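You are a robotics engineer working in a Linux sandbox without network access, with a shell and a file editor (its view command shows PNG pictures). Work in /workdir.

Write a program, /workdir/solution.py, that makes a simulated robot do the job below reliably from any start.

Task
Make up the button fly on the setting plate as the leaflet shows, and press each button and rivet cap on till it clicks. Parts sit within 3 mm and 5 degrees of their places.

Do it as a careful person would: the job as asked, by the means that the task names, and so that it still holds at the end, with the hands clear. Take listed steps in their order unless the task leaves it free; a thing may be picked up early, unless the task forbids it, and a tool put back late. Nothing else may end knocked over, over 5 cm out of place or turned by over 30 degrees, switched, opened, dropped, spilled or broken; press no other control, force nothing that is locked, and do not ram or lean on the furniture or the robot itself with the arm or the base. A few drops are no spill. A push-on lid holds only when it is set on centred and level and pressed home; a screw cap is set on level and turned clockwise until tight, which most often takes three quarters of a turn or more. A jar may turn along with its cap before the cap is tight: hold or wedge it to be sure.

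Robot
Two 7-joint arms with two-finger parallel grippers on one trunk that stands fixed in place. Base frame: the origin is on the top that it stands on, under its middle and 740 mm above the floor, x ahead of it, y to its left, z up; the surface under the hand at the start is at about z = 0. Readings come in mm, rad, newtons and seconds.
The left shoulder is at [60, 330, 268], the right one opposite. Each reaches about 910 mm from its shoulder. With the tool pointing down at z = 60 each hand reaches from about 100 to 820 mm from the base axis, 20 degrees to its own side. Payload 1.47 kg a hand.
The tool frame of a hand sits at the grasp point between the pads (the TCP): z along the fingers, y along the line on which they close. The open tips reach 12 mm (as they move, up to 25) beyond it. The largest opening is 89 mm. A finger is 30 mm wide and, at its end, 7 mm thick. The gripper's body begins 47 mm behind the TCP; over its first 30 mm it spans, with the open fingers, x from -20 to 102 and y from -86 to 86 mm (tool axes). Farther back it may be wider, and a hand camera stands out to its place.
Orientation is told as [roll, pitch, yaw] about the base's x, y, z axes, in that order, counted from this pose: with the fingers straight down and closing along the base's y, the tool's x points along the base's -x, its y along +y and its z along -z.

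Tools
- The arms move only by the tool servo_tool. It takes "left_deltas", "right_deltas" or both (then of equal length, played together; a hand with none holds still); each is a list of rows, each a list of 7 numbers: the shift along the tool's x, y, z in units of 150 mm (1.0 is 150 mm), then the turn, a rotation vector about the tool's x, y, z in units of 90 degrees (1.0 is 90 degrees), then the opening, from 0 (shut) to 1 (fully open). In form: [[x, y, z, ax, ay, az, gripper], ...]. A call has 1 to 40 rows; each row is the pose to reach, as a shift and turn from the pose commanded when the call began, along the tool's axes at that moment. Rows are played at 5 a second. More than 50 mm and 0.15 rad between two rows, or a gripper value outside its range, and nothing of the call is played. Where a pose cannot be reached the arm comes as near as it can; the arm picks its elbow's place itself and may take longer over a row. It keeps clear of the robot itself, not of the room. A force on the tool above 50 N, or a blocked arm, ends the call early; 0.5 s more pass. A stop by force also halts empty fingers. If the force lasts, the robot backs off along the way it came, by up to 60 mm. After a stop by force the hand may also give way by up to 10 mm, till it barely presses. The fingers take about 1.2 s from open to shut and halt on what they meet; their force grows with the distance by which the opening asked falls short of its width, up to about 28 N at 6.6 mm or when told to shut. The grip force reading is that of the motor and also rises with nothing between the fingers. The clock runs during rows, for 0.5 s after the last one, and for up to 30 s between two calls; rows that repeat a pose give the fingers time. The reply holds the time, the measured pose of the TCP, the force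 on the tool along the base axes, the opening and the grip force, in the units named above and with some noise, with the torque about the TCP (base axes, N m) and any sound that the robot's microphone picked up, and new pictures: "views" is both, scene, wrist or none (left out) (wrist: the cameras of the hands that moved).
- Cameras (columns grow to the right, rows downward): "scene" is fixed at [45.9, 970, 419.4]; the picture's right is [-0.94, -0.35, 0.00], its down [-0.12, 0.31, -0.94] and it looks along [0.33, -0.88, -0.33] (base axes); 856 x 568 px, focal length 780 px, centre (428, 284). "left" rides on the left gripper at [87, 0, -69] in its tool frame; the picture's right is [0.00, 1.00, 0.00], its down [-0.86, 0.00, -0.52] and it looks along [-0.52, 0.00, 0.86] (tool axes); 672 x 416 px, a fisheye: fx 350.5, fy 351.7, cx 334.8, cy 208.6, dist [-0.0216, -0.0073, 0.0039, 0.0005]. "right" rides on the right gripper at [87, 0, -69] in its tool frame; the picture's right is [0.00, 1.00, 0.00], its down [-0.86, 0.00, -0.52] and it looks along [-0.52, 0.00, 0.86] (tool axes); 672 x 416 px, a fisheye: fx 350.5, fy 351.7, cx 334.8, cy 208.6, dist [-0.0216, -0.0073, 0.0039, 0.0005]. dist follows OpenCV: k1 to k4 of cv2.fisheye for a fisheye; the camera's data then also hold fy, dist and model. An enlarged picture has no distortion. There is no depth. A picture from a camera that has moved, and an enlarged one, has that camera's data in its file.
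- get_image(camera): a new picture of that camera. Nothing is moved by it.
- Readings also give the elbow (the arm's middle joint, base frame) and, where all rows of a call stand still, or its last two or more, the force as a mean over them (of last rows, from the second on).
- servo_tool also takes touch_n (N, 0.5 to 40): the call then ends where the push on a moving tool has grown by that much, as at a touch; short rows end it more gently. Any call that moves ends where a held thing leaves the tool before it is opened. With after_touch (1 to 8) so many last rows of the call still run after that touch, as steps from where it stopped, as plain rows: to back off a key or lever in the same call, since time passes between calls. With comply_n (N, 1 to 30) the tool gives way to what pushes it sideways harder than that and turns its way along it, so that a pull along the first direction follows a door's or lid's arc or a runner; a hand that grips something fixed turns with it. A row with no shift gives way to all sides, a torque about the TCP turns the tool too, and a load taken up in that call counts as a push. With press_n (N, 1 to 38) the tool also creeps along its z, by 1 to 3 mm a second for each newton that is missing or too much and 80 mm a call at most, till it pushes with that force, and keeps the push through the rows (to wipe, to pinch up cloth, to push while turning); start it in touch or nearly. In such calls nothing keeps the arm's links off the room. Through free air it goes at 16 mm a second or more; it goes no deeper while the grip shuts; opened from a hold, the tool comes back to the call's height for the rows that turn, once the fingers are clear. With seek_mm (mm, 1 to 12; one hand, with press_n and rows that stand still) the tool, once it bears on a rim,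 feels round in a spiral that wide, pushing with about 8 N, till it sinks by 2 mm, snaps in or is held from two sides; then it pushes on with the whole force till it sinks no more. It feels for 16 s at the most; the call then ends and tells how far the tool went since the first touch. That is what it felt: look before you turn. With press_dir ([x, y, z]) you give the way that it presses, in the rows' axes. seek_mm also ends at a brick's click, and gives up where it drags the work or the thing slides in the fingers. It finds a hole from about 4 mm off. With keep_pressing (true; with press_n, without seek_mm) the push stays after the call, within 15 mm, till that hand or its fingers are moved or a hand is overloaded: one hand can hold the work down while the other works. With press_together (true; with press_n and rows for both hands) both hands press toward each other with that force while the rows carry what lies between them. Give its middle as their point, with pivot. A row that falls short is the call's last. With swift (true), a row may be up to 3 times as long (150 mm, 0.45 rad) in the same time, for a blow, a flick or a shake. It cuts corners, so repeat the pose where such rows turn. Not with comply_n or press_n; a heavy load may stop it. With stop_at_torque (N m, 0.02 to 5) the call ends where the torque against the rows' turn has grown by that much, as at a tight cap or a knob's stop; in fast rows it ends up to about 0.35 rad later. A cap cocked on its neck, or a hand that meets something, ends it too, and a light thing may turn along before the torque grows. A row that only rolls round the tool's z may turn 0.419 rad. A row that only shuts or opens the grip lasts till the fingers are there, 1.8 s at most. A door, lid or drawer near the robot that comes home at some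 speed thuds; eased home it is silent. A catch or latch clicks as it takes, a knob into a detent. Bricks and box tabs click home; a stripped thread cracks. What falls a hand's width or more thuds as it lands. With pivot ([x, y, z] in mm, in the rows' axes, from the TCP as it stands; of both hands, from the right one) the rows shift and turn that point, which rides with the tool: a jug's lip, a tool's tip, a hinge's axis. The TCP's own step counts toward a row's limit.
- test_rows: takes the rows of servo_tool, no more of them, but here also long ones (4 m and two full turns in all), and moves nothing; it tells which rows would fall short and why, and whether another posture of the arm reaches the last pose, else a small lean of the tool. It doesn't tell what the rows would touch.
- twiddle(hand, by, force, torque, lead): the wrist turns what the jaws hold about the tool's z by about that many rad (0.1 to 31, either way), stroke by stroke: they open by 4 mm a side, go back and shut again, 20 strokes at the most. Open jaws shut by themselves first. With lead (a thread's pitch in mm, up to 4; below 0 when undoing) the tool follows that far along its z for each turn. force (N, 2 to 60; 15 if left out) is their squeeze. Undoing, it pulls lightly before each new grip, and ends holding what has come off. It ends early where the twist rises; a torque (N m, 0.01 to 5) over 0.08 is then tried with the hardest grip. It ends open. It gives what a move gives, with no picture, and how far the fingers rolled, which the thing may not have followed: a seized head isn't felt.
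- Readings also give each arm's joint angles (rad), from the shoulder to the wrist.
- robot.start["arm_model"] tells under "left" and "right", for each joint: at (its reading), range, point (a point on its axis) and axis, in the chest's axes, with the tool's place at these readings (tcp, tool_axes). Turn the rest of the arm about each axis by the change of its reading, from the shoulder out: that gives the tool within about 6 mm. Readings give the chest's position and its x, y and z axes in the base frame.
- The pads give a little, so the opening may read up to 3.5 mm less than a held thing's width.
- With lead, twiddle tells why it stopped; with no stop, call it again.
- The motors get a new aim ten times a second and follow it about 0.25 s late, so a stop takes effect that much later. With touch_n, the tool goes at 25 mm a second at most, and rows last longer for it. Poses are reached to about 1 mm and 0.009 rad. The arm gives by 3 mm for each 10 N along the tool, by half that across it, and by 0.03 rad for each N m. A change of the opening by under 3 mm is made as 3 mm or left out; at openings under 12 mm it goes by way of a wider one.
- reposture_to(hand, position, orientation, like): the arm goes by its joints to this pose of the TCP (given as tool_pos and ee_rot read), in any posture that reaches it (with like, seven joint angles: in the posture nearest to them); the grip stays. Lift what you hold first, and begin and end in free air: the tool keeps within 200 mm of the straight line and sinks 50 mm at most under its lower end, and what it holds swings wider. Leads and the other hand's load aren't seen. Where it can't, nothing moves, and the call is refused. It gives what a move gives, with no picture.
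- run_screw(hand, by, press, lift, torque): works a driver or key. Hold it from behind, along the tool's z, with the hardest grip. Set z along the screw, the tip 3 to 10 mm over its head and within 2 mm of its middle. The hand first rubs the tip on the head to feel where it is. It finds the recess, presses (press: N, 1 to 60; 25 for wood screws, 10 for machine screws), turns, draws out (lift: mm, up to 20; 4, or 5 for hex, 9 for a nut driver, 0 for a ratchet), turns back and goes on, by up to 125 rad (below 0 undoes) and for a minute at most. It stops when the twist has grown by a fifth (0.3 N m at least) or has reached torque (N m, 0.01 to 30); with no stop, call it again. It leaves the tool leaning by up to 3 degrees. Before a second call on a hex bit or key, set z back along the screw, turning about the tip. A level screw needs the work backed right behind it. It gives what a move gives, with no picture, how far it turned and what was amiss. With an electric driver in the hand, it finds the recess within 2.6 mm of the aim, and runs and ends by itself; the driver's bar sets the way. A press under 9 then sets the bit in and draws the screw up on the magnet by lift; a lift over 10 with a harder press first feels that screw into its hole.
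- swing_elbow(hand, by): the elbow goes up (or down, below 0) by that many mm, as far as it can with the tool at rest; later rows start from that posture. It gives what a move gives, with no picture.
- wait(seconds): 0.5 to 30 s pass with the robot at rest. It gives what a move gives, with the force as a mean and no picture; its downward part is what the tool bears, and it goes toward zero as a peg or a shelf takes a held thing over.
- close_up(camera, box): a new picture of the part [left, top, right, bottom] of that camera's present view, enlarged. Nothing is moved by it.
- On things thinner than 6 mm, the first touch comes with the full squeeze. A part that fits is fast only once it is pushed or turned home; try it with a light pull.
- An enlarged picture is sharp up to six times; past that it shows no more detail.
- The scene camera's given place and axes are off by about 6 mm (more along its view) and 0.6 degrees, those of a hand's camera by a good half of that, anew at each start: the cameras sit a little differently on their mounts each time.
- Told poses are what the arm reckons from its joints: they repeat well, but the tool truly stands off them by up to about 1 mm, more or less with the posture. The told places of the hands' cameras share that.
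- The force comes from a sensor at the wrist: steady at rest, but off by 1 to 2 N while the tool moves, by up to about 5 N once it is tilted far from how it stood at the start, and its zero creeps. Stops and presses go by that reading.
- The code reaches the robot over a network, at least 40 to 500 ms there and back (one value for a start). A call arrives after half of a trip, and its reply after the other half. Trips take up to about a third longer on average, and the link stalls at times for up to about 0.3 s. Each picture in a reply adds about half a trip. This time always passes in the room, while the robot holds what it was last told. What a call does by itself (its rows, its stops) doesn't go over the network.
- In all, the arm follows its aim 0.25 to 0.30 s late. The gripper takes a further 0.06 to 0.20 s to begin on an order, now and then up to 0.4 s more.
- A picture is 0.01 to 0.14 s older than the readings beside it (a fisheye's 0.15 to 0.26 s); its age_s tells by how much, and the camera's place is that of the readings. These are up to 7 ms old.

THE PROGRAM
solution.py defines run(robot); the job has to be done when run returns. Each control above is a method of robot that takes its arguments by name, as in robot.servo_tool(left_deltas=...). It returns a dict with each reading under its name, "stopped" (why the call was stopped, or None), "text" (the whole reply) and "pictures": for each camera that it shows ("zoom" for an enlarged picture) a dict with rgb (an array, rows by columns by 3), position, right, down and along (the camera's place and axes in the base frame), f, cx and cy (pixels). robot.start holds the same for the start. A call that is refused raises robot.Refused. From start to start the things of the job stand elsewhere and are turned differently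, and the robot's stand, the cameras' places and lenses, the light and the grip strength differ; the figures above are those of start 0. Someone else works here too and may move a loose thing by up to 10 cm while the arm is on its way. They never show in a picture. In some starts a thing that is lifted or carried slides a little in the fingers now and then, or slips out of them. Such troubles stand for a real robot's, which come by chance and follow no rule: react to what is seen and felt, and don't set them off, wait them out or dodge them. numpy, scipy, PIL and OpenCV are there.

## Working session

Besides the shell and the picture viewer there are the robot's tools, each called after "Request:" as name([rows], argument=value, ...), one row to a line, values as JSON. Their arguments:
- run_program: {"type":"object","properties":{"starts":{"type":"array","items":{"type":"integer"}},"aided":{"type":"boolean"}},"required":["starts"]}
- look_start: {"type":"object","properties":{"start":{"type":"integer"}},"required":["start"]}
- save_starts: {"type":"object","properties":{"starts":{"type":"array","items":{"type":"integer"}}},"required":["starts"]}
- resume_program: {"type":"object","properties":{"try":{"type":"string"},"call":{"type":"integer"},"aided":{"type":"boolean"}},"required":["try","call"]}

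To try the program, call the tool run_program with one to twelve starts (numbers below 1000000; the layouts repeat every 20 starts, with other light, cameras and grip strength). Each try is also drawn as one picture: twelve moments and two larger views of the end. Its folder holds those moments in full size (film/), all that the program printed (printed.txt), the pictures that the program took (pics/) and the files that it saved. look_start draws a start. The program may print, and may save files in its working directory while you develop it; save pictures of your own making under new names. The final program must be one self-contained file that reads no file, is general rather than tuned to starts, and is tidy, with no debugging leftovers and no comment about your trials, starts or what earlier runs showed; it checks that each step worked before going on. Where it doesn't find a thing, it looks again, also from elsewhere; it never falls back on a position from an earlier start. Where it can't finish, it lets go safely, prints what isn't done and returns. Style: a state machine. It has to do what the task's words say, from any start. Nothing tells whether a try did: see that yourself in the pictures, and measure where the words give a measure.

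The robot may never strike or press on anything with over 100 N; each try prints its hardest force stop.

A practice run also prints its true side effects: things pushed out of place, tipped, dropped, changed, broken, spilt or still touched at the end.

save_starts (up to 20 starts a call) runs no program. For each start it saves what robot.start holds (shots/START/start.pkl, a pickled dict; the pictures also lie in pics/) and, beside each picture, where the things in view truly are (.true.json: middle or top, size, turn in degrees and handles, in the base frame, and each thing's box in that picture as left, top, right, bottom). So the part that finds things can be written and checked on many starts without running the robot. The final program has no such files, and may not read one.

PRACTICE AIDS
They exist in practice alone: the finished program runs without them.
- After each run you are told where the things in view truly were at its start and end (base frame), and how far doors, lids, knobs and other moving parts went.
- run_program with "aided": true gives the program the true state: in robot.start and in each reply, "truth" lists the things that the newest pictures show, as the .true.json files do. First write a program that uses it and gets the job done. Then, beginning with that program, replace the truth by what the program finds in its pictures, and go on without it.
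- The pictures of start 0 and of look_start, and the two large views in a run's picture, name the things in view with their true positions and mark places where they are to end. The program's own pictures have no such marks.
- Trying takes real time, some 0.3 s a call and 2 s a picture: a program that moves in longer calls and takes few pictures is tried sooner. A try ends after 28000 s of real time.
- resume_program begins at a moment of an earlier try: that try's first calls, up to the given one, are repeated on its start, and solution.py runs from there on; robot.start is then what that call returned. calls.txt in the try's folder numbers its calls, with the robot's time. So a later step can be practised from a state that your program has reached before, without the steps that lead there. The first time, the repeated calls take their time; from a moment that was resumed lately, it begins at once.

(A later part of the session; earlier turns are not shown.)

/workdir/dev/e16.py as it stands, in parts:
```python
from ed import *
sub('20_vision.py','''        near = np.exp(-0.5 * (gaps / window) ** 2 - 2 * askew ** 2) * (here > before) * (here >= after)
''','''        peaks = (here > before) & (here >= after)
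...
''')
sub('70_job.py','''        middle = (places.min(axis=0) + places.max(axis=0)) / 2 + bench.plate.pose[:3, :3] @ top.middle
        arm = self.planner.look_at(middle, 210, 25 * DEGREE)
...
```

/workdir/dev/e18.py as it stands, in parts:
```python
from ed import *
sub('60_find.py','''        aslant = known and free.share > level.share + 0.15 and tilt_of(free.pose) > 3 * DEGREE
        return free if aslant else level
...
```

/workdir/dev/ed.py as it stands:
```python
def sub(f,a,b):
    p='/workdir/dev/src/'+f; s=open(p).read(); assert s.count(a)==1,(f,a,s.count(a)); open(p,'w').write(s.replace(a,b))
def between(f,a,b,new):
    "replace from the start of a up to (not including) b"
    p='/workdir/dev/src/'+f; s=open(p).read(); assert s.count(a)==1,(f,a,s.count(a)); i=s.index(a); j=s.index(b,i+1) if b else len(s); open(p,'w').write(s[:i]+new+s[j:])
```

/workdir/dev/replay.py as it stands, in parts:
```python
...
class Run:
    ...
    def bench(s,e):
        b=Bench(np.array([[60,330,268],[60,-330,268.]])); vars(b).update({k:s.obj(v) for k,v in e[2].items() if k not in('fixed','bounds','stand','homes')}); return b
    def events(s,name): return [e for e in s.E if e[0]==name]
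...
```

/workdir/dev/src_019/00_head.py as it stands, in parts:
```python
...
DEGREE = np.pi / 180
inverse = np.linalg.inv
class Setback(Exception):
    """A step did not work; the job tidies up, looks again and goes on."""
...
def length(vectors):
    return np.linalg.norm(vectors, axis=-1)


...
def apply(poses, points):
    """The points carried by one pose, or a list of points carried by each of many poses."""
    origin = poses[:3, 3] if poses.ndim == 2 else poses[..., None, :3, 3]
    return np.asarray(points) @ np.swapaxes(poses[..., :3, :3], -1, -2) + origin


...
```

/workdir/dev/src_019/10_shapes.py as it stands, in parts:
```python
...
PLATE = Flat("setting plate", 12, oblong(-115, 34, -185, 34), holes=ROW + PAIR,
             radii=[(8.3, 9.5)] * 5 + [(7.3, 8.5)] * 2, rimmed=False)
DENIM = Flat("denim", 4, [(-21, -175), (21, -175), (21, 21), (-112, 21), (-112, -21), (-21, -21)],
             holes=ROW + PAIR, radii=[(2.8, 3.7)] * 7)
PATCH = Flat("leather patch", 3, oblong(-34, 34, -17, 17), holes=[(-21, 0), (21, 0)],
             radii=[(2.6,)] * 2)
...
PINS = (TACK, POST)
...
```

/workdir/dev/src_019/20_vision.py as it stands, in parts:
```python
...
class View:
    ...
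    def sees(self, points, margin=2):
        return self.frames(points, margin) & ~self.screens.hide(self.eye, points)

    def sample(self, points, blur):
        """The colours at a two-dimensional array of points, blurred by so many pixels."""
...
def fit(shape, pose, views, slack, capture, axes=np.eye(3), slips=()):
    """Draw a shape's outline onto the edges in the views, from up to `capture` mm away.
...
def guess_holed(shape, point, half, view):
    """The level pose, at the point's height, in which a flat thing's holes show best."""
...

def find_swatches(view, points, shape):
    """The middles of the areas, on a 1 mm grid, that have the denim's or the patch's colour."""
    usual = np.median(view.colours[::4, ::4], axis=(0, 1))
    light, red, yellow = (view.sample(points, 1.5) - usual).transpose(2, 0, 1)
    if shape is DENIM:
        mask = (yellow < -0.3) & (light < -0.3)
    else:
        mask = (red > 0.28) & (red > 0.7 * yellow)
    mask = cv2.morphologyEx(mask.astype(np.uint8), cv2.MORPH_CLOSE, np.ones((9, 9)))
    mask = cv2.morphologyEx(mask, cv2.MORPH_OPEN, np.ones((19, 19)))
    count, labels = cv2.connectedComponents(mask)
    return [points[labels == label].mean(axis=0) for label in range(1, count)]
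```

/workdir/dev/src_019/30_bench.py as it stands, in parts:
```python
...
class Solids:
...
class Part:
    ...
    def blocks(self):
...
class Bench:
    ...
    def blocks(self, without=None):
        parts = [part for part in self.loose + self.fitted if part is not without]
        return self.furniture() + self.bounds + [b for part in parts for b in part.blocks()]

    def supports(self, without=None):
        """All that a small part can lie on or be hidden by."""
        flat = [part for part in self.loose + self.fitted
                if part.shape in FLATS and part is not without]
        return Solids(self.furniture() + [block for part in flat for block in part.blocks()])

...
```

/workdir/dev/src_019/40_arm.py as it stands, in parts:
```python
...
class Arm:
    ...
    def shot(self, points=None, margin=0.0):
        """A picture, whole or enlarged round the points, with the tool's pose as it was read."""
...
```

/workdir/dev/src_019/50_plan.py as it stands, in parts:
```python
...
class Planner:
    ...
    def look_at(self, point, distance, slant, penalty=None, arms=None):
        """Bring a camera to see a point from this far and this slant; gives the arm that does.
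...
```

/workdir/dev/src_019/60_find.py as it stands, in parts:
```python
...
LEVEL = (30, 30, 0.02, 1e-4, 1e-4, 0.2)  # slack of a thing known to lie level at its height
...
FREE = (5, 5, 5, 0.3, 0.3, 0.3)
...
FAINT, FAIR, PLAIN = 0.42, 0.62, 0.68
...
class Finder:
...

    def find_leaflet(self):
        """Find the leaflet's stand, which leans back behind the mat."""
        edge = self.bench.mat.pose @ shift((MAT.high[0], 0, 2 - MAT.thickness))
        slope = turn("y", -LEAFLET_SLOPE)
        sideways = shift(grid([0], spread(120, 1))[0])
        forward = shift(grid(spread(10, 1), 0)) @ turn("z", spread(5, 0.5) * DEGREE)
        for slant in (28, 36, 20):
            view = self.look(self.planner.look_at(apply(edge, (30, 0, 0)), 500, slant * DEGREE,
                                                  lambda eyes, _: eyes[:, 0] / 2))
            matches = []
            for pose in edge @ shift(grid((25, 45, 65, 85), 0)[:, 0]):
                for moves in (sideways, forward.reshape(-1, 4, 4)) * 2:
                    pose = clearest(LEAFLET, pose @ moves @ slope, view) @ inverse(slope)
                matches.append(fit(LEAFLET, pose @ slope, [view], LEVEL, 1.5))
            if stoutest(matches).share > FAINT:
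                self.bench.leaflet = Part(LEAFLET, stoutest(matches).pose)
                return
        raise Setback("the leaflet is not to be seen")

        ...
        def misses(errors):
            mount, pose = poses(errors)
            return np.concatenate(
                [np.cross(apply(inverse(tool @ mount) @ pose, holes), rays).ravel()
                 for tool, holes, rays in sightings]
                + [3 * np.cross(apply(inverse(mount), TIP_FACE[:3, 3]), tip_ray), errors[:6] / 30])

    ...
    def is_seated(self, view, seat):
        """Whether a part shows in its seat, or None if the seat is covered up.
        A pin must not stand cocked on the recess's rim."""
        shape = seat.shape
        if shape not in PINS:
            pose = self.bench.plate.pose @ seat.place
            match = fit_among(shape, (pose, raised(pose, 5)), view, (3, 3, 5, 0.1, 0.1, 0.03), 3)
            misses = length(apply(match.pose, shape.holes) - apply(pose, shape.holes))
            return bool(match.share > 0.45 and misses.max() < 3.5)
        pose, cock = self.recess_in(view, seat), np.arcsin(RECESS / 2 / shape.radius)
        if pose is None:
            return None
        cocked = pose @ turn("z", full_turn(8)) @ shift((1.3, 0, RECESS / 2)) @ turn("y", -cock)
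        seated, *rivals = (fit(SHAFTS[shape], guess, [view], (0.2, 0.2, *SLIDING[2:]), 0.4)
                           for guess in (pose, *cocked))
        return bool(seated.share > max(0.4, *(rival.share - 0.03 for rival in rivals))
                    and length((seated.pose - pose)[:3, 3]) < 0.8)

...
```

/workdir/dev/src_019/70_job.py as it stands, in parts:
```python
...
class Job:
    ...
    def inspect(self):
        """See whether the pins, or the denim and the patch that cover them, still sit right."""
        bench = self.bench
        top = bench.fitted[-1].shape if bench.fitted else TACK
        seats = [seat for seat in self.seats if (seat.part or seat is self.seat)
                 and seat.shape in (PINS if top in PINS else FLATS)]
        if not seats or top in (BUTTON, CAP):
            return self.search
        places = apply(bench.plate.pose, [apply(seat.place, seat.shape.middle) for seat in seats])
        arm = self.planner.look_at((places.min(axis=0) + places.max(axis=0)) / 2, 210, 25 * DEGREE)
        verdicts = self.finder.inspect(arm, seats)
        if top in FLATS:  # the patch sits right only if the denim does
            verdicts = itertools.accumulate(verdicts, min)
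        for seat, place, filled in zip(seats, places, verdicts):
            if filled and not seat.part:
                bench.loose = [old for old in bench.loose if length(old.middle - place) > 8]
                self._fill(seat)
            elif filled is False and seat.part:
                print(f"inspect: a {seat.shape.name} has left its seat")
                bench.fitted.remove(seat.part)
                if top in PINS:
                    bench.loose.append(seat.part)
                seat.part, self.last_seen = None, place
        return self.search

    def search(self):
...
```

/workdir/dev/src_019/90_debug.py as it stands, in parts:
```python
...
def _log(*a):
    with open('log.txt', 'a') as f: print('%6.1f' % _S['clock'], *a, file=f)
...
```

```bash
cd /workdir/runs; ls -d 019*; for s in 3 5 12 21 37; do echo == $s; cat 019_start$s/printed.txt | cut -c1-130 | uniq -c; done; ls 019_start0
```

```text
019_start0
019_start1
019_start12
019_start17
019_start20
019_start21
019_start23
019_start3
019_start32
019_start37
019_start5
019_start8
== 3
      1 INJECT drag denim [31.  9.  0.]
      1 carry: injected
      1 lower: the denim stops 10.1 mm above its seat
      1 lower: the denim stops 9.7 mm above its seat
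      1 approach: the denim is no longer where it was
      1 lower: the denim stops 10.4 mm above its seat
      1 lower: the denim stops 8.0 mm above its seat
      1 Not fitted: 1 x denim, 1 x leather patch, 5 x button, 2 x rivet cap
      1 clock 1406 real 3492 views 267
== 5
      1 INJECT drag denim [28.  1.  0.]
      1 carry: injected
      1 lower: the denim stops 11.1 mm above its seat
      1 lower: the denim stops 10.6 mm above its seat
      1 lower: the denim stops 11.0 mm above its seat
      1 lower: the denim stops 10.5 mm above its seat
      1 lower: the denim stops 11.4 mm above its seat
      1 lower: the denim stops 12.6 mm above its seat
      1 Not fitted: 1 x denim, 1 x leather patch, 5 x button, 2 x rivet cap
      1 clock 1270 real 3520 views 232
== 12
      1 pick: the fingers read 0.0 mm on the tack
      1 INJECT drag denim [12. 14.  0.]
      1 carry: injected
      1 inspect: a tack has left its seat
      1 approach: the tack is no longer where it was
      1 lower: the denim stops 8.2 mm above its seat
      1 lower: the denim stops 8.8 mm above its seat
      1 lower: the denim stops 9.0 mm above its seat
      1 lower: the denim stops 9.1 mm above its seat
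      1 lower: the denim stops 8.9 mm above its seat
      1 lower: the denim stops 8.2 mm above its seat
      1 Not fitted: 1 x denim, 1 x leather patch, 5 x button, 2 x rivet cap
      1 clock 1385 real 3771 views 267
== 21
      1 approach: the tack is no longer where it was
      1 INJECT drag denim [-12.  47.   0.]
      1 carry: injected
      1 inspect: a rivet post has left its seat
      3 inspect: a tack has left its seat
      1 approach: the tack is no longer where it was
      1 lower: the tack stops 4.0 mm above its seat
      1 approach: the tack is no longer where it was
      1 study: the tack is no longer where it was
      1 approach: the tack is no longer where it was
      1 study: the tack is no longer where it was
      1 inspect: a rivet post has left its seat
      1 approach: the rivet post is no longer where it was
      1 study: the tack is no longer where it was
      3 pick: the fingers met something beside the rivet post
      1 lower: the rivet post stops 1.6 mm above its seat
      3 lower: the rivet post stops 2.0 mm above its seat
      1 lower: the rivet post stops 1.9 mm above its seat
      1 Not fitted: 1 x rivet post, 1 x denim, 1 x leather patch, 5 x button, 2 x rivet cap
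      1 clock 2791 real 4944 views 542
== 37
      1 pick: the fingers met something beside the tack
      1 INJECT drag denim [  1. -12.   0.]
      1 carry: injected
      1 lower: the denim stops 11.6 mm above its seat
      1 lower: the denim stops 10.8 mm above its seat
      1 lower: the denim stops 12.1 mm above its seat
      1 lower: the denim stops 11.0 mm above its seat
      1 lower: stopped in row 10 (left hand): the held thing left the tool; the commanded pose is now the measured one
      1 lower: the denim stops 12.2 mm above its seat
      1 Not fitted: 1 x denim, 1 x leather patch, 5 x button, 2 x rivet cap
      1 clock 1548 real 3963 views 265
calls.txt
events.pkl
film
film.png
log.txt
pics
printed.txt
solution.py
start.pkl
views.pkl
```

```bash
cd /workdir/dev; cat src/50_plan.py
```

```text
# --------------------------------------------------------------------------------------------
# Planning moves and grips
# --------------------------------------------------------------------------------------------

CLUTTER_TOP = 38.0  # nothing that lies on the table is higher
FOREARM_MARGIN, HAND_MARGIN = 19.0, 27.0  # the robot refuses to bring them nearer to itself
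HOVER = 50.0  # the height of the fingertips, or of what they hold, between jobs
REGRIP_COST = 15.0  # of a grip after which the part has to be set down and taken again
# Where a view cannot be had as asked: so many times as far off, and so much more aslant.
VIEW_CHANGES = [(1, 0), (1, 0), (1.35, 0), (1, 0.25), (1.35, 0.25), (1.8, 0), (1, 0.5), (1.8, 0.4)]
PARKED = {"left": (0.85, 0.1, -1.22, 1.5, 0.0, 1.65), "right": (1.25, 0.1, -1.22, 1.5, 0.0, 1.65)}
SET_DOWNS = DOWN @ turn("y", np.radians(np.arange(-23, 68, 5)))  # above 0 the camera is on top
SPINS = {DENIM: 1, PATCH: 2, **dict.fromkeys(SMALL, 36)}  # ways round in which a part can be fitted


def opening_for(width):
    return max(width + 8, 14)


def release_costs(shape, in_hand, width):
    """For each of the SET_DOWNS: how far a small part held like this is from standing."""
    tips = [(side * FINGER_HALF, 0, finger_reach(width)) for side in (-1, 1)]
    tilts = tilt_of(SET_DOWNS @ in_hand)
    falls = np.maximum(0, lowest(SET_DOWNS @ in_hand, shape.cloud) - lowest(SET_DOWNS, tips))
    return (12 * (tilts > shape.steady) + 12 * tilts + 40 * np.maximum(0, tilts - np.pi / 2)
            + 0.6 * falls + 4 * np.maximum(0, falls - 5))


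def holds_of_turned(shape, direct):
    """Ways to hold a small part: square on to fit it, or else to stand it up somewhere."""
    if direct:
        asides = (9, 10.5) if shape in PINS else (0, 3, -3, 6, -6, 9, -9, 11, -11)
        choices = itertools.product(shape.bands[:1], [0.0], asides, [shape.bite, shape.bite - 1])
    else:
        asides = (0, 4, -4, 7, -7, 9, -9, 10.5, -10.5, 11.5, -11.5, 12.5, -12.5)
        pitches = spread(np.pi, 5 * DEGREE)
        choices = itertools.product(shape.bands, pitches, asides, (2.3, 3, 4, 5.5))
    for (height, width), pitch, aside, bite in choices:
        tool = (shift(height * UP) @ DOWN @ turn("y", pitch)
                @ shift((-aside, 0, bite - finger_reach(width))))
        cloud = apply(inverse(tool), shape.cloud)
        x, y, z = cloud.T
        if ((abs(x) < FINGER_HALF + 0.7) & (abs(y) > width / 2 + 0.2) & (z < 26)).any():
            continue  # a wider part of it would come between the pads
        if direct:
            cost = 0.15 * abs(aside - asides[0]) + 3 * (shape.bite - bite)
        else:
            cost = (REGRIP_COST + release_costs(shape, inverse(tool), width).min() + abs(pitch)
                    + 0.5 * max(0, abs(aside) - 9) + 2 * max(0, 3 - bite))
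        yield tool, width, cost


def holds_of_flat(shape, direct):
    """Ways to hold the denim or the patch by two opposite edges: square on to fit it, or else
    also askew, to take it back to its rests."""
    if shape is DENIM:
        spans = [(0, 42, y, abs(y + 57) / 20) for y in (-57, -45, -76, -95, -120)]
        spans += [(np.pi / 2, 42, y, y / 10) for y in (45, 66) if not direct]
    else:
        spans = [(0, 68, y, abs(y) / 4) for y in (0, 7, -7, 14, -14, 20, -20)]
        spans += [(np.pi / 2, 34, y, 3 + abs(y) / 4) for y in (0, 12, -12, 24, -24)]
    depths = (1.2, 0.2, -0.6) if direct else (2, 0.5, -1, -2.5)  # of the fingertips, below it
    choices = itertools.product(spans, (-1, 1), depths, [0.0] if direct else spread(0.15, 0.05))
    for (yaw, width, along_it, cost), way, depth, roll in choices:
        tool = (turn("z", yaw) @ shift((0, along_it, -shape.thickness - depth)) @ turn("y", roll)
                @ shift(finger_reach(width) * UP) @ turn("z", way * np.pi / 2) @ DOWN)
        cost += 3 * (depths[0] - depth) + 2 * width * abs(roll) + REGRIP_COST * (not direct)
        yield tool, width, cost


@functools.lru_cache(maxsize=None)
def holds_of(shape, direct):
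    """Tool poses in the part's frame, with their widths and costs."""
    holds = (holds_of_turned if shape in SMALL else holds_of_flat)(shape, direct)
    return [np.array(column) for column in zip(*holds)]


class Grip:
    """A way to take a part; it is direct if the part can be fitted without setting it down."""

    def __init__(self, arm, part, pose, hover, width, cost):
        self.arm, self.part, self.pose, self.hover = arm, part, pose, hover
        self.width, self.cost, self.direct = width, cost, False


class Obstacles(Solids):
    """All that an arm must not touch, and of that what belongs to the robot's own body."""

    def __init__(self, things, body):
        super().__init__(dict.fromkeys(things + body))
        self.body = Solids(body)


class Planner:
    """Chooses poses that an arm reaches with room to spare, and takes it there.

    One arm works at a time; the other waits in its parked posture.
    """

    def __init__(self, bench, arms):
        self.bench, self.arms = bench, arms
        self.tried = []  # grips made so far; one that failed is not chosen again at once
        self.shunned = {arm: [] for arm in arms}  # postures to which no way was found
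        self.trails = {arm: [] for arm in arms}  # postures passed so far
        self.taken = []  # spots that looked free, but where something was felt

    def other(self, arm):
        return next(other for other in self.arms if other is not arm)

    @staticmethod
    def parking(arm):
        return np.append(PARKED[arm.side], np.clip(arm.joints[6], -2.6, 2.6))

    def obstacles(self, arm, without=None, as_it_stands=False):
        """What this arm must keep clear of, with the other arm parked or as it stands."""
        other = self.other(arm)
        joints = other.joints if as_it_stands or other.parked else self.parking(other)
        hand = Block(other.chain.forward(joints[None])[0][0], (-40, -86, -150), (105, 86, 25), 30)
        return Obstacles(self.bench.blocks(without),
                         self.bench.stand + other.chain.blocks(joints) + [hand])

    @staticmethod
    def room(arm, joints, solids, opening):
        """The tool's poses in these postures, and the room to spare round the hand and the links:
        from anything, and from the robot's own body."""
        tools, links = arm.chain.balls(joints)
        centres, radii = hand_balls(opening)
        moving = np.hstack([links[:, Chain.ELBOW:], apply(tools, centres)])
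        sizes = np.append(Chain.RADII[Chain.ELBOW:], radii)
        numbers = Chain.ELBOW + np.arange(len(sizes))
        upper_arm = (length(moving[:, :, None] - links[:, None, :Chain.ELBOW])
                     - Chain.RADII[:Chain.ELBOW]).min(axis=2)
        body = solids.body.distance(moving)
        body = np.where(numbers < Chain.WRIST, body - FOREARM_MARGIN,
                        np.minimum(body, upper_arm) - HAND_MARGIN) - sizes
        things = solids.distance(moving) - np.where(numbers < len(Chain.RADII), 10, 2) - sizes
        return tools, np.minimum(things, body).min(axis=1), body.min(axis=1)

    def reach(self, arm, poses, solids, opening):
        """Postures for these poses, and the effort of each: infinite where there is none."""
        joints, solved = arm.chain.solve(poses)
        _, room, from_body = self.room(arm, joints, solids, opening)
        swing, elbow, wrist = joints[:, 0], joints[:, 3], abs(joints[:, 5])
        strains = [swing - 1.6, elbow - 2.8, 1.1 - elbow, 0.2 - wrist, (12 - from_body) / 20]
        effort = 0.5 * abs(joints - arm.joints).max(axis=1) + 8 * np.maximum(0, strains).sum(axis=0)
        for posture in self.shunned[arm]:
            effort += 10 * (abs(joints - posture).max(axis=1) < 0.4)
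        return joints, np.where(solved & (room > 0), effort, np.inf)

    def route(self, arm, end, hints=()):
        """Postures to pass through on the way to this one; the hints may be among them."""
        solids = self.obstacles(arm, as_it_stands=True)
        tips = np.vstack([finger_points(arm.width, arm.width)[::6], arm.load])

        def spare(joints):
            tools, room, _ = self.room(arm, joints, solids, arm.width)
            points = apply(tools, tips)
            gaps = np.minimum(solids.distance(points) - 6, points[..., 2] - CLUTTER_TOP - 4)
            return tools[:, :3, 3], np.minimum(room, gaps.min(axis=1))

        ends = np.array([arm.joints, end])
        vias = np.vstack([self._vias(arm, ends), *hints])
        stops = np.vstack([ends, vias[spare(vias)[1] > 0]])
        places, room = spare(stops)
        allowed = min(0, *(room[:2] - 1))
        costs = abs(stops[:, None] - stops).max(axis=2) + 0.5 + places[:, 2] / 200
        costs += abs(stops[:, 1]) < 0.1  # with the upper arm plumb, the posture is ill defined

        @functools.lru_cache(maxsize=None)
        def is_clear(first, second):
            count = 3 + int(abs(stops[first] - stops[second]).max() / 0.05)
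            passed, gaps = spare(np.linspace(stops[first], stops[second], count))
            stray = length(passed - np.linspace(passed[0], passed[-1], count)).max()
            sink = min(passed[0, 2], passed[-1, 2]) - passed[:, 2].min()
            return gaps.min() >= allowed and stray < 160 and sink < 35

        while True:
            before = dijkstra(costs, indices=0, return_predecessors=True)[1]
            if before[1] < 0:
                raise NoWay(f"no free way for the {arm.side} arm")
            path = [1]
            while path[0]:
                path.insert(0, before[path[0]])
            blocked = next((leg for leg in zip(path, path[1:]) if not is_clear(*leg)), None)
            if not blocked:
                return stops[path[1:-1]]
            costs[blocked] = np.inf

    def _vias(self, arm, ends):
        """Postures that may help between these two: higher, drawn in, aloft, or used lately."""
        ends = np.vstack([ends, ends.mean(axis=0)])
        tools = arm.chain.forward(ends)[0]
        tools[2, 2, 3] = tools[:2, 2, 3].mean()
        inward = unit((arm.chain.shoulder - tools[:, :3, 3]) * (1, 1, 0))
        joints, solved = arm.chain.solve(np.vstack(
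            [shift(rise * UP + pull * inward) @ tools
             for rise in (12, 50, 120, 220) for pull in (0, 130, -90)]))
        aloft = [(swing, lean, 0, 2 - lean, 0, np.pi - 2, roll)
                 for swing in (0.3, 0.9) for lean in (-0.25, 0.25) for roll in ends[:, 6]]
        return np.vstack([joints[solved], *aloft, *self.trails[arm][-4:]])

    def _go(self, arm, goal, joints):
        """Go to a pose and posture, planning the rest of the way anew from each stop."""
        vias = self.route(arm, joints)
        for _ in range(8):
            self.trails[arm].append(arm.joints)
            if not len(vias):
                arm.swing(goal, joints)
                return
            arm.swing(arm.chain.forward(vias[:1])[0][0], vias[0])
            vias = self.route(arm, joints, vias[1:])
        raise NoWay(f"the {arm.side} arm does not get there")

    def park(self, arm):
        if not arm.parked:
            joints = self.parking(arm)
            self._go(arm, arm.chain.forward(joints[None])[0][0], joints)
            arm.parked = True

    def travel(self, arm, goal):
        self.park(self.other(arm))
        joints = arm.chain.solve(goal[None])[0][0]
        try:
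            self._go(arm, goal, joints)
        except NoWay:
            self.shunned[arm].append(joints)
            raise

    def look_at(self, point, distance, slant, penalty=None, arms=None):
        """Bring a camera to see a point from this far and this slant; gives the arm that does.

        penalty(eyes, joints) adds a cost to each viewpoint.
        """
        viewpoints = (self._viewpoint(point, distance * farther, slant + lower, penalty, arms)
                      for farther, lower in VIEW_CHANGES)
        for arm, pose in itertools.islice(filter(None, viewpoints), 4):
            with contextlib.suppress(NoWay):
                self.travel(arm, pose)
                arm.rest()
                return arm
        raise NoWay("no camera can be brought to see that place")

    def _viewpoint(self, point, distance, slant, penalty, arms):
        """The arm and the tool's pose for such a view, or None."""
        yaws, sights = (a.ravel() for a in np.meshgrid(full_turn(24), np.radians((7, 15, 24))))
        rays = distance * np.stack([-np.sin(sights), 0 * sights, np.cos(sights)], axis=1)
        best, least = None, np.inf
        for arm in arms or self.arms:
            poses = (shift(point) @ turn("z", yaws) @ DOWN @ turn("y", sights - slant)
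                     @ shift(-arm.mount[:3, 3] - rays))
            solids = self.obstacles(arm)
            joints, costs = self.reach(arm, poses, solids, arm.width)
            eyes, tips = (poses @ arm.mount)[:, :3, 3], apply(poses, finger_points(0, arm.width))
            costs += abs(sights - slant) + 3 * (sights.max() - sights) + 5 * arm.parked
            costs += 3 * self.bench.supports().hide(eyes, point)
            costs += penalty(eyes, joints) if penalty else 0
            balls, radii = hand_balls(arm.width)
            gaps = np.hstack([solids.distance(apply(poses, balls)) - radii, solids.distance(tips)])
            cramped = (gaps.min(axis=1) < 12) | (tips[..., 2].min(axis=1) < HOVER)
            costs[cramped | Solids(self.bench.stand).hide(eyes, point)] = np.inf
            if costs.min() < least:
                best, least = (arm, poses[costs.argmin()]), costs.min()
        return best

    def grip(self, arm, part, direct):
        """The best way for this arm to take the part, or None."""
        holds, widths, costs = holds_of(part.shape, direct)
        frames, solids = part.pose[None], self.obstacles(arm, part)
        if part.shape in SMALL:
            upright = tilt_of(part.pose) < 0.01
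            frame = turn("z", yaw_of(self.bench.mat.pose)) if upright else along(part.pose[:3, 2])
            spins = full_turn(24 if upright and not direct else 72)
            frames = shift(part.pose[:3, 3]) @ frame @ turn("z", spins)
        else:  # with this hold it must be possible to put it back
            homes = self.bench.homes[part.shape] @ turn("z", full_turn(SPINS[part.shape]))
            costs = costs + np.min([self.reach(arm, home @ holds, solids, FULL_OPENING)[1]
                                    for home in homes], axis=0) / 10
        poses = (frames[:, None] @ holds).reshape(-1, 4, 4)
        lean, roll = tilt_of(poses @ DOWN), abs(poses[:, 2, 1])
        costs = np.tile(costs, len(frames)) + 2 * lean + 8 * roll
        keep = (lean < (25 if direct else 50) * DEGREE) & (roll < 0.35)
        if not keep.any():
            return None
        poses, widths, costs = poses[keep], np.tile(widths, len(frames))[keep], costs[keep]
        for old in self.tried:
            _, apart_y, apart_z, apart = length((poses - old)[:, :3].transpose(2, 0, 1))
            costs += (apart < 20) * (3 * (apart_y < 0.45) + 4 * (apart_z < 0.12))
        rises = HOVER - lowest(poses, finger_points(17, 17)[::6])
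        backs = np.maximum(25, rises / -poses[:, 2, 2])
        if part.shape in FLATS:
            backs += 45
        hovers = poses @ shift(np.outer(-backs, UP))

        _, samples, like = np.unique(np.rint(100 * poses[:, :3, :3].reshape(-1, 9)).astype(int),
                                     axis=0, return_index=True, return_inverse=True)
        efforts = sum(self.reach(arm, stops[samples], solids, opening_for(widths.max()))[1]
                      for stops in (poses, hovers)) / 2
        eyes = (hovers[samples] @ arm.mount)[:, :3, 3]
        efforts += 1.5 * self.bench.supports(part).hide(
            eyes[:, None], apply(part.pose, part.shape.cloud)).mean(axis=1) ** 0.5
        costs += efforts[like.ravel()]

        nearby, best = solids.near(part.middle, part.shape.radius + 45), None
        for width in np.unique(widths):
            fingers = finger_points(width, opening_for(width))
            fingers = np.vstack([fingers, fingers[::3] - 14 * UP])
            order = np.flatnonzero((widths == width) & np.isfinite(costs))
            order = order[np.argsort(costs[order])]
            for chunk in np.split(order, np.arange(200, len(order), 200)):
                if not len(chunk) or (best and best.cost < costs[chunk[0]]):
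                    break
                gaps = nearby.distance(apply(poses[chunk], fingers)).min(axis=1)
                totals = np.where(gaps > 0.4, costs[chunk] + np.maximum(0, 2.2 - gaps) ** 2, np.inf)
                if totals.min() < (best.cost if best else np.inf):
                    k = chunk[totals.argmin()]
                    best = Grip(arm, part, poses[k], hovers[k], width, totals.min())
        return best

    def lowering(self, arm, poses, cloud, opening, costs=0.0):
        """Of these poses, the best to come straight down to, as (cost, pose, pose above it)."""
        low = lowest(poses, np.vstack([cloud, finger_points(opening, opening)]))
        hovers = shift(np.outer(np.maximum(HOVER - low, 20), UP)) @ poses
        solids = self.obstacles(arm)
        for stops in (poses, hovers):
            costs = costs + self.reach(arm, stops, solids, opening)[1] / 2
        return costs.min(), poses[costs.argmin()], hovers[costs.argmin()]

    def fitting(self, arm, shape, seat, in_hand, width):
        """How this arm can put the part that it holds like this in its seat."""
        poses = seat @ turn("z", full_turn(SPINS[shape])) @ inverse(in_hand)
        beside = [block for part in self.bench.loose + self.bench.fitted for block in part.blocks()
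                  if part.shape in SMALL and length((part.pose - seat)[:2, 3]) > 8]
        fingers = apply(poses, finger_points(width, opening_for(width)))
        gaps = Solids(self.bench.fixed + beside).distance(fingers).min(axis=1)
        costs = 4 * np.maximum(0, 3 - gaps)
        if shape in (BUTTON, CAP):  # the arm gives way outward under load: let a pad take that
            costs += 2 * abs(poses[:, :3, 0] @ unit((seat[:3, 3] - arm.chain.shoulder) * (1, 1, 0)))
        return self.lowering(arm, poses, apply(in_hand, shape.cloud), width, costs)

    def setting_down(self, arm, shape, in_hand):
        """How this arm can put down what it holds: a small part as upright as can be."""
        if shape in FLATS:
            return self.fitting(arm, shape, self.bench.homes[shape], in_hand, arm.width)
        spots = apply(self.bench.mat.pose, grid(spread(120, 20), spread(300, 20)).reshape(-1, 3))
        spots[:, 2] = self.bench.level_at(spots)
        even = (self.bench.level_at(spots[:, None] + 28 * circle(8)) == spots[:, 2:]).all(axis=1)
        things = [block for part in self.bench.loose + self.bench.fitted for block in part.blocks()]
        things += Part(DENIM, self.bench.plate.pose).blocks() + self.bench.rests
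        things += [pillar(shift(spot), 10, -FAR, FAR) for spot in self.taken]
        space = Solids(things).distance(spots)
        ranges = np.array([length((spots - other.chain.shoulder)[:, :2]) for other in self.arms])
        costs = (np.maximum(0, abs(ranges - 480) - 130).sum(axis=0) / 20
                 + np.maximum(0, 55 - space) / 6 + 99 * (~even | (space < 22)))
        chosen = []
        for k in np.argsort(costs):
            if costs[k] < 99 and all(length(spots[k] - spots[other]) > 50 for other in chosen):
                chosen.append(k)
        releases = release_costs(shape, in_hand, arm.width)
        spot, yaw, lean = (a.ravel() for a in
                           np.meshgrid(chosen[:8], full_turn(24), np.argsort(releases)[:5]))
        poses = turn("z", yaw) @ SET_DOWNS[lean] @ shift(-apply(in_hand, shape.middle))
        cloud = apply(in_hand, shape.cloud)
        low = lowest(poses, np.vstack([cloud, finger_points(arm.width, arm.width)]))
        poses = shift(spots[spot] - np.outer(low, UP)) @ poses
        return self.lowering(arm, poses, cloud, arm.width + 12, costs[spot] + releases[lean])
```

```bash
cd /workdir/dev; cat ed.py; python - <<'E'
from ed import *
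sub('20_vision.py','''def find_swatches(view, points, shape):
    """The middles of the areas, on a 1 mm grid, that have the denim's or the patch's colour."""
    usual = np.median(view.colours[::4, ::4], axis=(0, 1))
    light, red, yellow = (view.sample(points, 1.5) - usual).transpose(2, 0, 1)
    if shape is DENIM:
        mask = (yellow < -0.3) & (light < -0.3)
    else:
        mask = (red > 0.28) & (red > 0.7 * yellow)
''','''def is_leather(colours):
    return colours[..., 1] > np.maximum(0.28, 0.7 * colours[..., 2])


def find_swatches(view, points, shape):
    """The middles of the areas, on a 1 mm grid, that have the denim's or the patch's colour."""
    colours = view.sample(points, 1.5) - np.median(view.colours[::4, ::4], axis=(0, 1))
    mask = is_leather(colours) if shape is PATCH else (colours[..., ::2] < -0.3).all(axis=2)
''')
sub('60_find.py','''            return bool(match.share > 0.45 and misses.max() < 3.5)
''','''            leather = is_leather(view.sample(apply(pose, 0.7 * PATCH.points)[None], 1.5)).mean()
            return bool(match.share > 0.45 and misses.max() < 3.5
                        and (shape is DENIM or leather > 0.5))
''')
sub('60_find.py','''    def find_leaflet(self):''','''    def follow_plate(self, arm):
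        """Tells whether the bare plate shows elsewhere, and if so moves it there with its pins."""
        plate, view = self.bench.plate, arm.view(arm.shot(), [])
        match = fit(PLATE, guess_holed(PLATE, plate.middle, 200, view), [view], LEVEL, 2)
        rings = apply(match.pose, PLATE.holes)
        way = length(rings - apply(plate.pose, PLATE.holes)).max()
        _log('     follow', match.share, way, view.sees(rings).sum())
        moved = match.share > PLAIN and view.sees(rings).all() and 2.5 < way < 130
        if moved:
            motion = match.pose @ inverse(plate.pose)
            for part in [plate] + self.bench.fitted:
                part.pose = motion @ part.pose
        return moved

    def find_leaflet(self):''')
sub('70_job.py','''        places = apply(bench.plate.pose, [apply(seat.place, seat.shape.middle) for seat in seats])
        arm = self.planner.look_at((places.min(axis=0) + places.max(axis=0)) / 2, 210, 25 * DEGREE)
        verdicts''','''        arm = self.planner.look_at(bench.plate.middle, 210, 25 * DEGREE)
        if top in PINS and self.finder.follow_plate(arm):
            raise Setback("the setting plate has moved")
        places = apply(bench.plate.pose, [apply(seat.place, seat.shape.middle) for seat in seats])
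        verdicts''')
E
cat > t_fp.py <<'E'
exec(open('/workdir/dev/replay.py').read())
for d in sorted(glob.glob('/workdir/runs/'+sys.argv[1])):
    R=Run(os.path.basename(d)); c=0
    for e in R.events('_scan'):
        b=R.bench(e); n=e[3][0][1]; cam=R.V[n][2]
        if length((cam[:3,3]-b.plate.middle)[:2])>130: continue
        view=R.view(n); view.screens=Solids(view.screens.blocks[len(b.supports().blocks):len(b.supports().blocks)+21]); plate=b.plate
        match = fit(PLATE, guess_holed(PLATE, plate.middle, 200, view), [view], LEVEL, 2)
        rings = apply(match.pose, PLATE.holes)
        print(os.path.basename(d),n,len(b.fitted),'s=%.2f way=%.1f seen=%d'%(match.share,length(rings - apply(plate.pose, PLATE.holes)).max(),view.sees(rings).sum())); c+=1
        if c>4: break
E
timeout 400 python t_fp.py '019_start*'
```

```text
def sub(f,a,b):
    p='/workdir/dev/src/'+f; s=open(p).read(); assert s.count(a)==1,(f,a,s.count(a)); open(p,'w').write(s.replace(a,b))
def between(f,a,b,new):
    "replace from the start of a up to (not including) b"
    p='/workdir/dev/src/'+f; s=open(p).read(); assert s.count(a)==1,(f,a,s.count(a)); i=s.index(a); j=s.index(b,i+1) if b else len(s); open(p,'w').write(s[:i]+new+s[j:])
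019_start0 17 0 s=0.73 way=1.0 seen=7
019_start0 31 0 s=0.70 way=0.6 seen=7
019_start0 92 7 s=0.62 way=0.7 seen=7
019_start1 17 0 s=0.61 way=2.4 seen=7
019_start1 31 0 s=0.66 way=0.7 seen=7
019_start1 89 4 s=0.25 way=195.4 seen=6
019_start1 132 2 s=0.60 way=3.5 seen=7
019_start1 142 2 s=0.60 way=2.0 seen=7
019_start12 17 0 s=0.69 way=1.5 seen=7
019_start12 31 0 s=0.79 way=0.6 seen=7
019_start12 145 6 s=0.68 way=5.0 seen=6
019_start17 18 0 s=0.53 way=2.9 seen=7
019_start17 31 0 s=0.57 way=2.4 seen=7
019_start17 142 7 s=0.37 way=231.9 seen=6
019_start17 183 4 s=0.53 way=1.7 seen=6
019_start17 244 4 s=0.46 way=2.6 seen=6
019_start20 17 0 s=0.66 way=0.9 seen=7
019_start20 28 0 s=0.74 way=0.8 seen=7
019_start20 94 2 s=0.14 way=274.8 seen=7
019_start20 114 2 s=0.37 way=76.6 seen=7
019_start20 136 2 s=0.40 way=75.4 seen=7
019_start21 17 0 s=0.59 way=1.6 seen=7
019_start21 35 0 s=0.72 way=0.8 seen=7
019_start21 96 6 s=0.40 way=3.6 seen=7
019_start21 122 3 s=0.62 way=3.9 seen=7
019_start21 158 3 s=0.61 way=4.5 seen=7
019_start23 17 0 s=0.31 way=2.5 seen=7
019_start23 27 0 s=0.51 way=2.0 seen=7
019_start23 73 5 s=0.50 way=2.3 seen=6
019_start23 88 5 s=0.48 way=0.6 seen=7
019_start23 121 7 s=0.36 way=444.7 seen=2
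019_start3 17 0 s=0.53 way=1.3 seen=7
019_start3 28 0 s=0.51 way=0.8 seen=7
019_start3 90 7 s=0.13 way=303.4 seen=7
019_start32 18 0 s=0.68 way=0.6 seen=7
019_start32 30 0 s=0.64 way=0.8 seen=7
019_start32 100 7 s=0.35 way=38.2 seen=6
019_start32 119 8 s=0.21 way=116.5 seen=7
019_start37 17 0 s=0.61 way=1.8 seen=7
019_start37 29 0 s=0.78 way=1.1 seen=7
019_start37 113 7 s=0.19 way=289.3 seen=3
019_start37 240 7 s=0.11 way=432.6 seen=5
019_start5 17 0 s=0.66 way=1.1 seen=7
019_start5 28 0 s=0.75 way=0.8 seen=7
019_start5 95 7 s=0.00 way=454.6 seen=0
019_start8 17 0 s=0.65 way=1.8 seen=7
019_start8 28 0 s=0.77 way=1.6 seen=7
019_start8 94 7 s=0.55 way=0.5 seen=6
```

```bash
cd /workdir/dev; python - <<'E'
from ed import *
between('60_find.py','    def follow_plate(self, arm):','    def find_leaflet(self):','''    def follow_plate(self, arm):
        """Tells whether the bare plate shows elsewhere, and if so moves it there with its pins."""
        plate, view = self.bench.plate, arm.view(arm.shot(), [])
        pose = fit(PLATE, guess_holed(PLATE, plate.middle, 200, view), [view], LEVEL, 2).pose
        rings = apply(pose, PLATE.holes)
        _log('     follow', fit(PLATE, pose, [view], FREE, 1.5).share, length(rings - apply(plate.pose, PLATE.holes)).max(), view.sees(rings).sum())
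        moved = (3 < length(rings - apply(plate.pose, PLATE.holes)).max() < 130
                 and view.sees(rings).all() and fit(PLATE, pose, [view], FREE, 1.5).share > FAIR)
        if moved:
            motion = pose @ inverse(plate.pose)
            for part in [plate] + self.bench.fitted:
                part.pose = motion @ part.pose
        return moved

''')
sub('70_job.py','''            raise Setback("the setting plate has moved")
''','''            print("inspect: the setting plate has moved")
            self.uncalibrated = self.arms[:1]  # the views from all round tell its place best
''')
sub('70_job.py','''                seat.part, self.last_seen = None, place
        return self.search
''','''                seat.part, self.last_seen = None, place
        return self.survey if self.uncalibrated else self.search
''')
E
./build.sh 90_debug.py 94_drop.py
```

```text
2196 /workdir/solution.py
```

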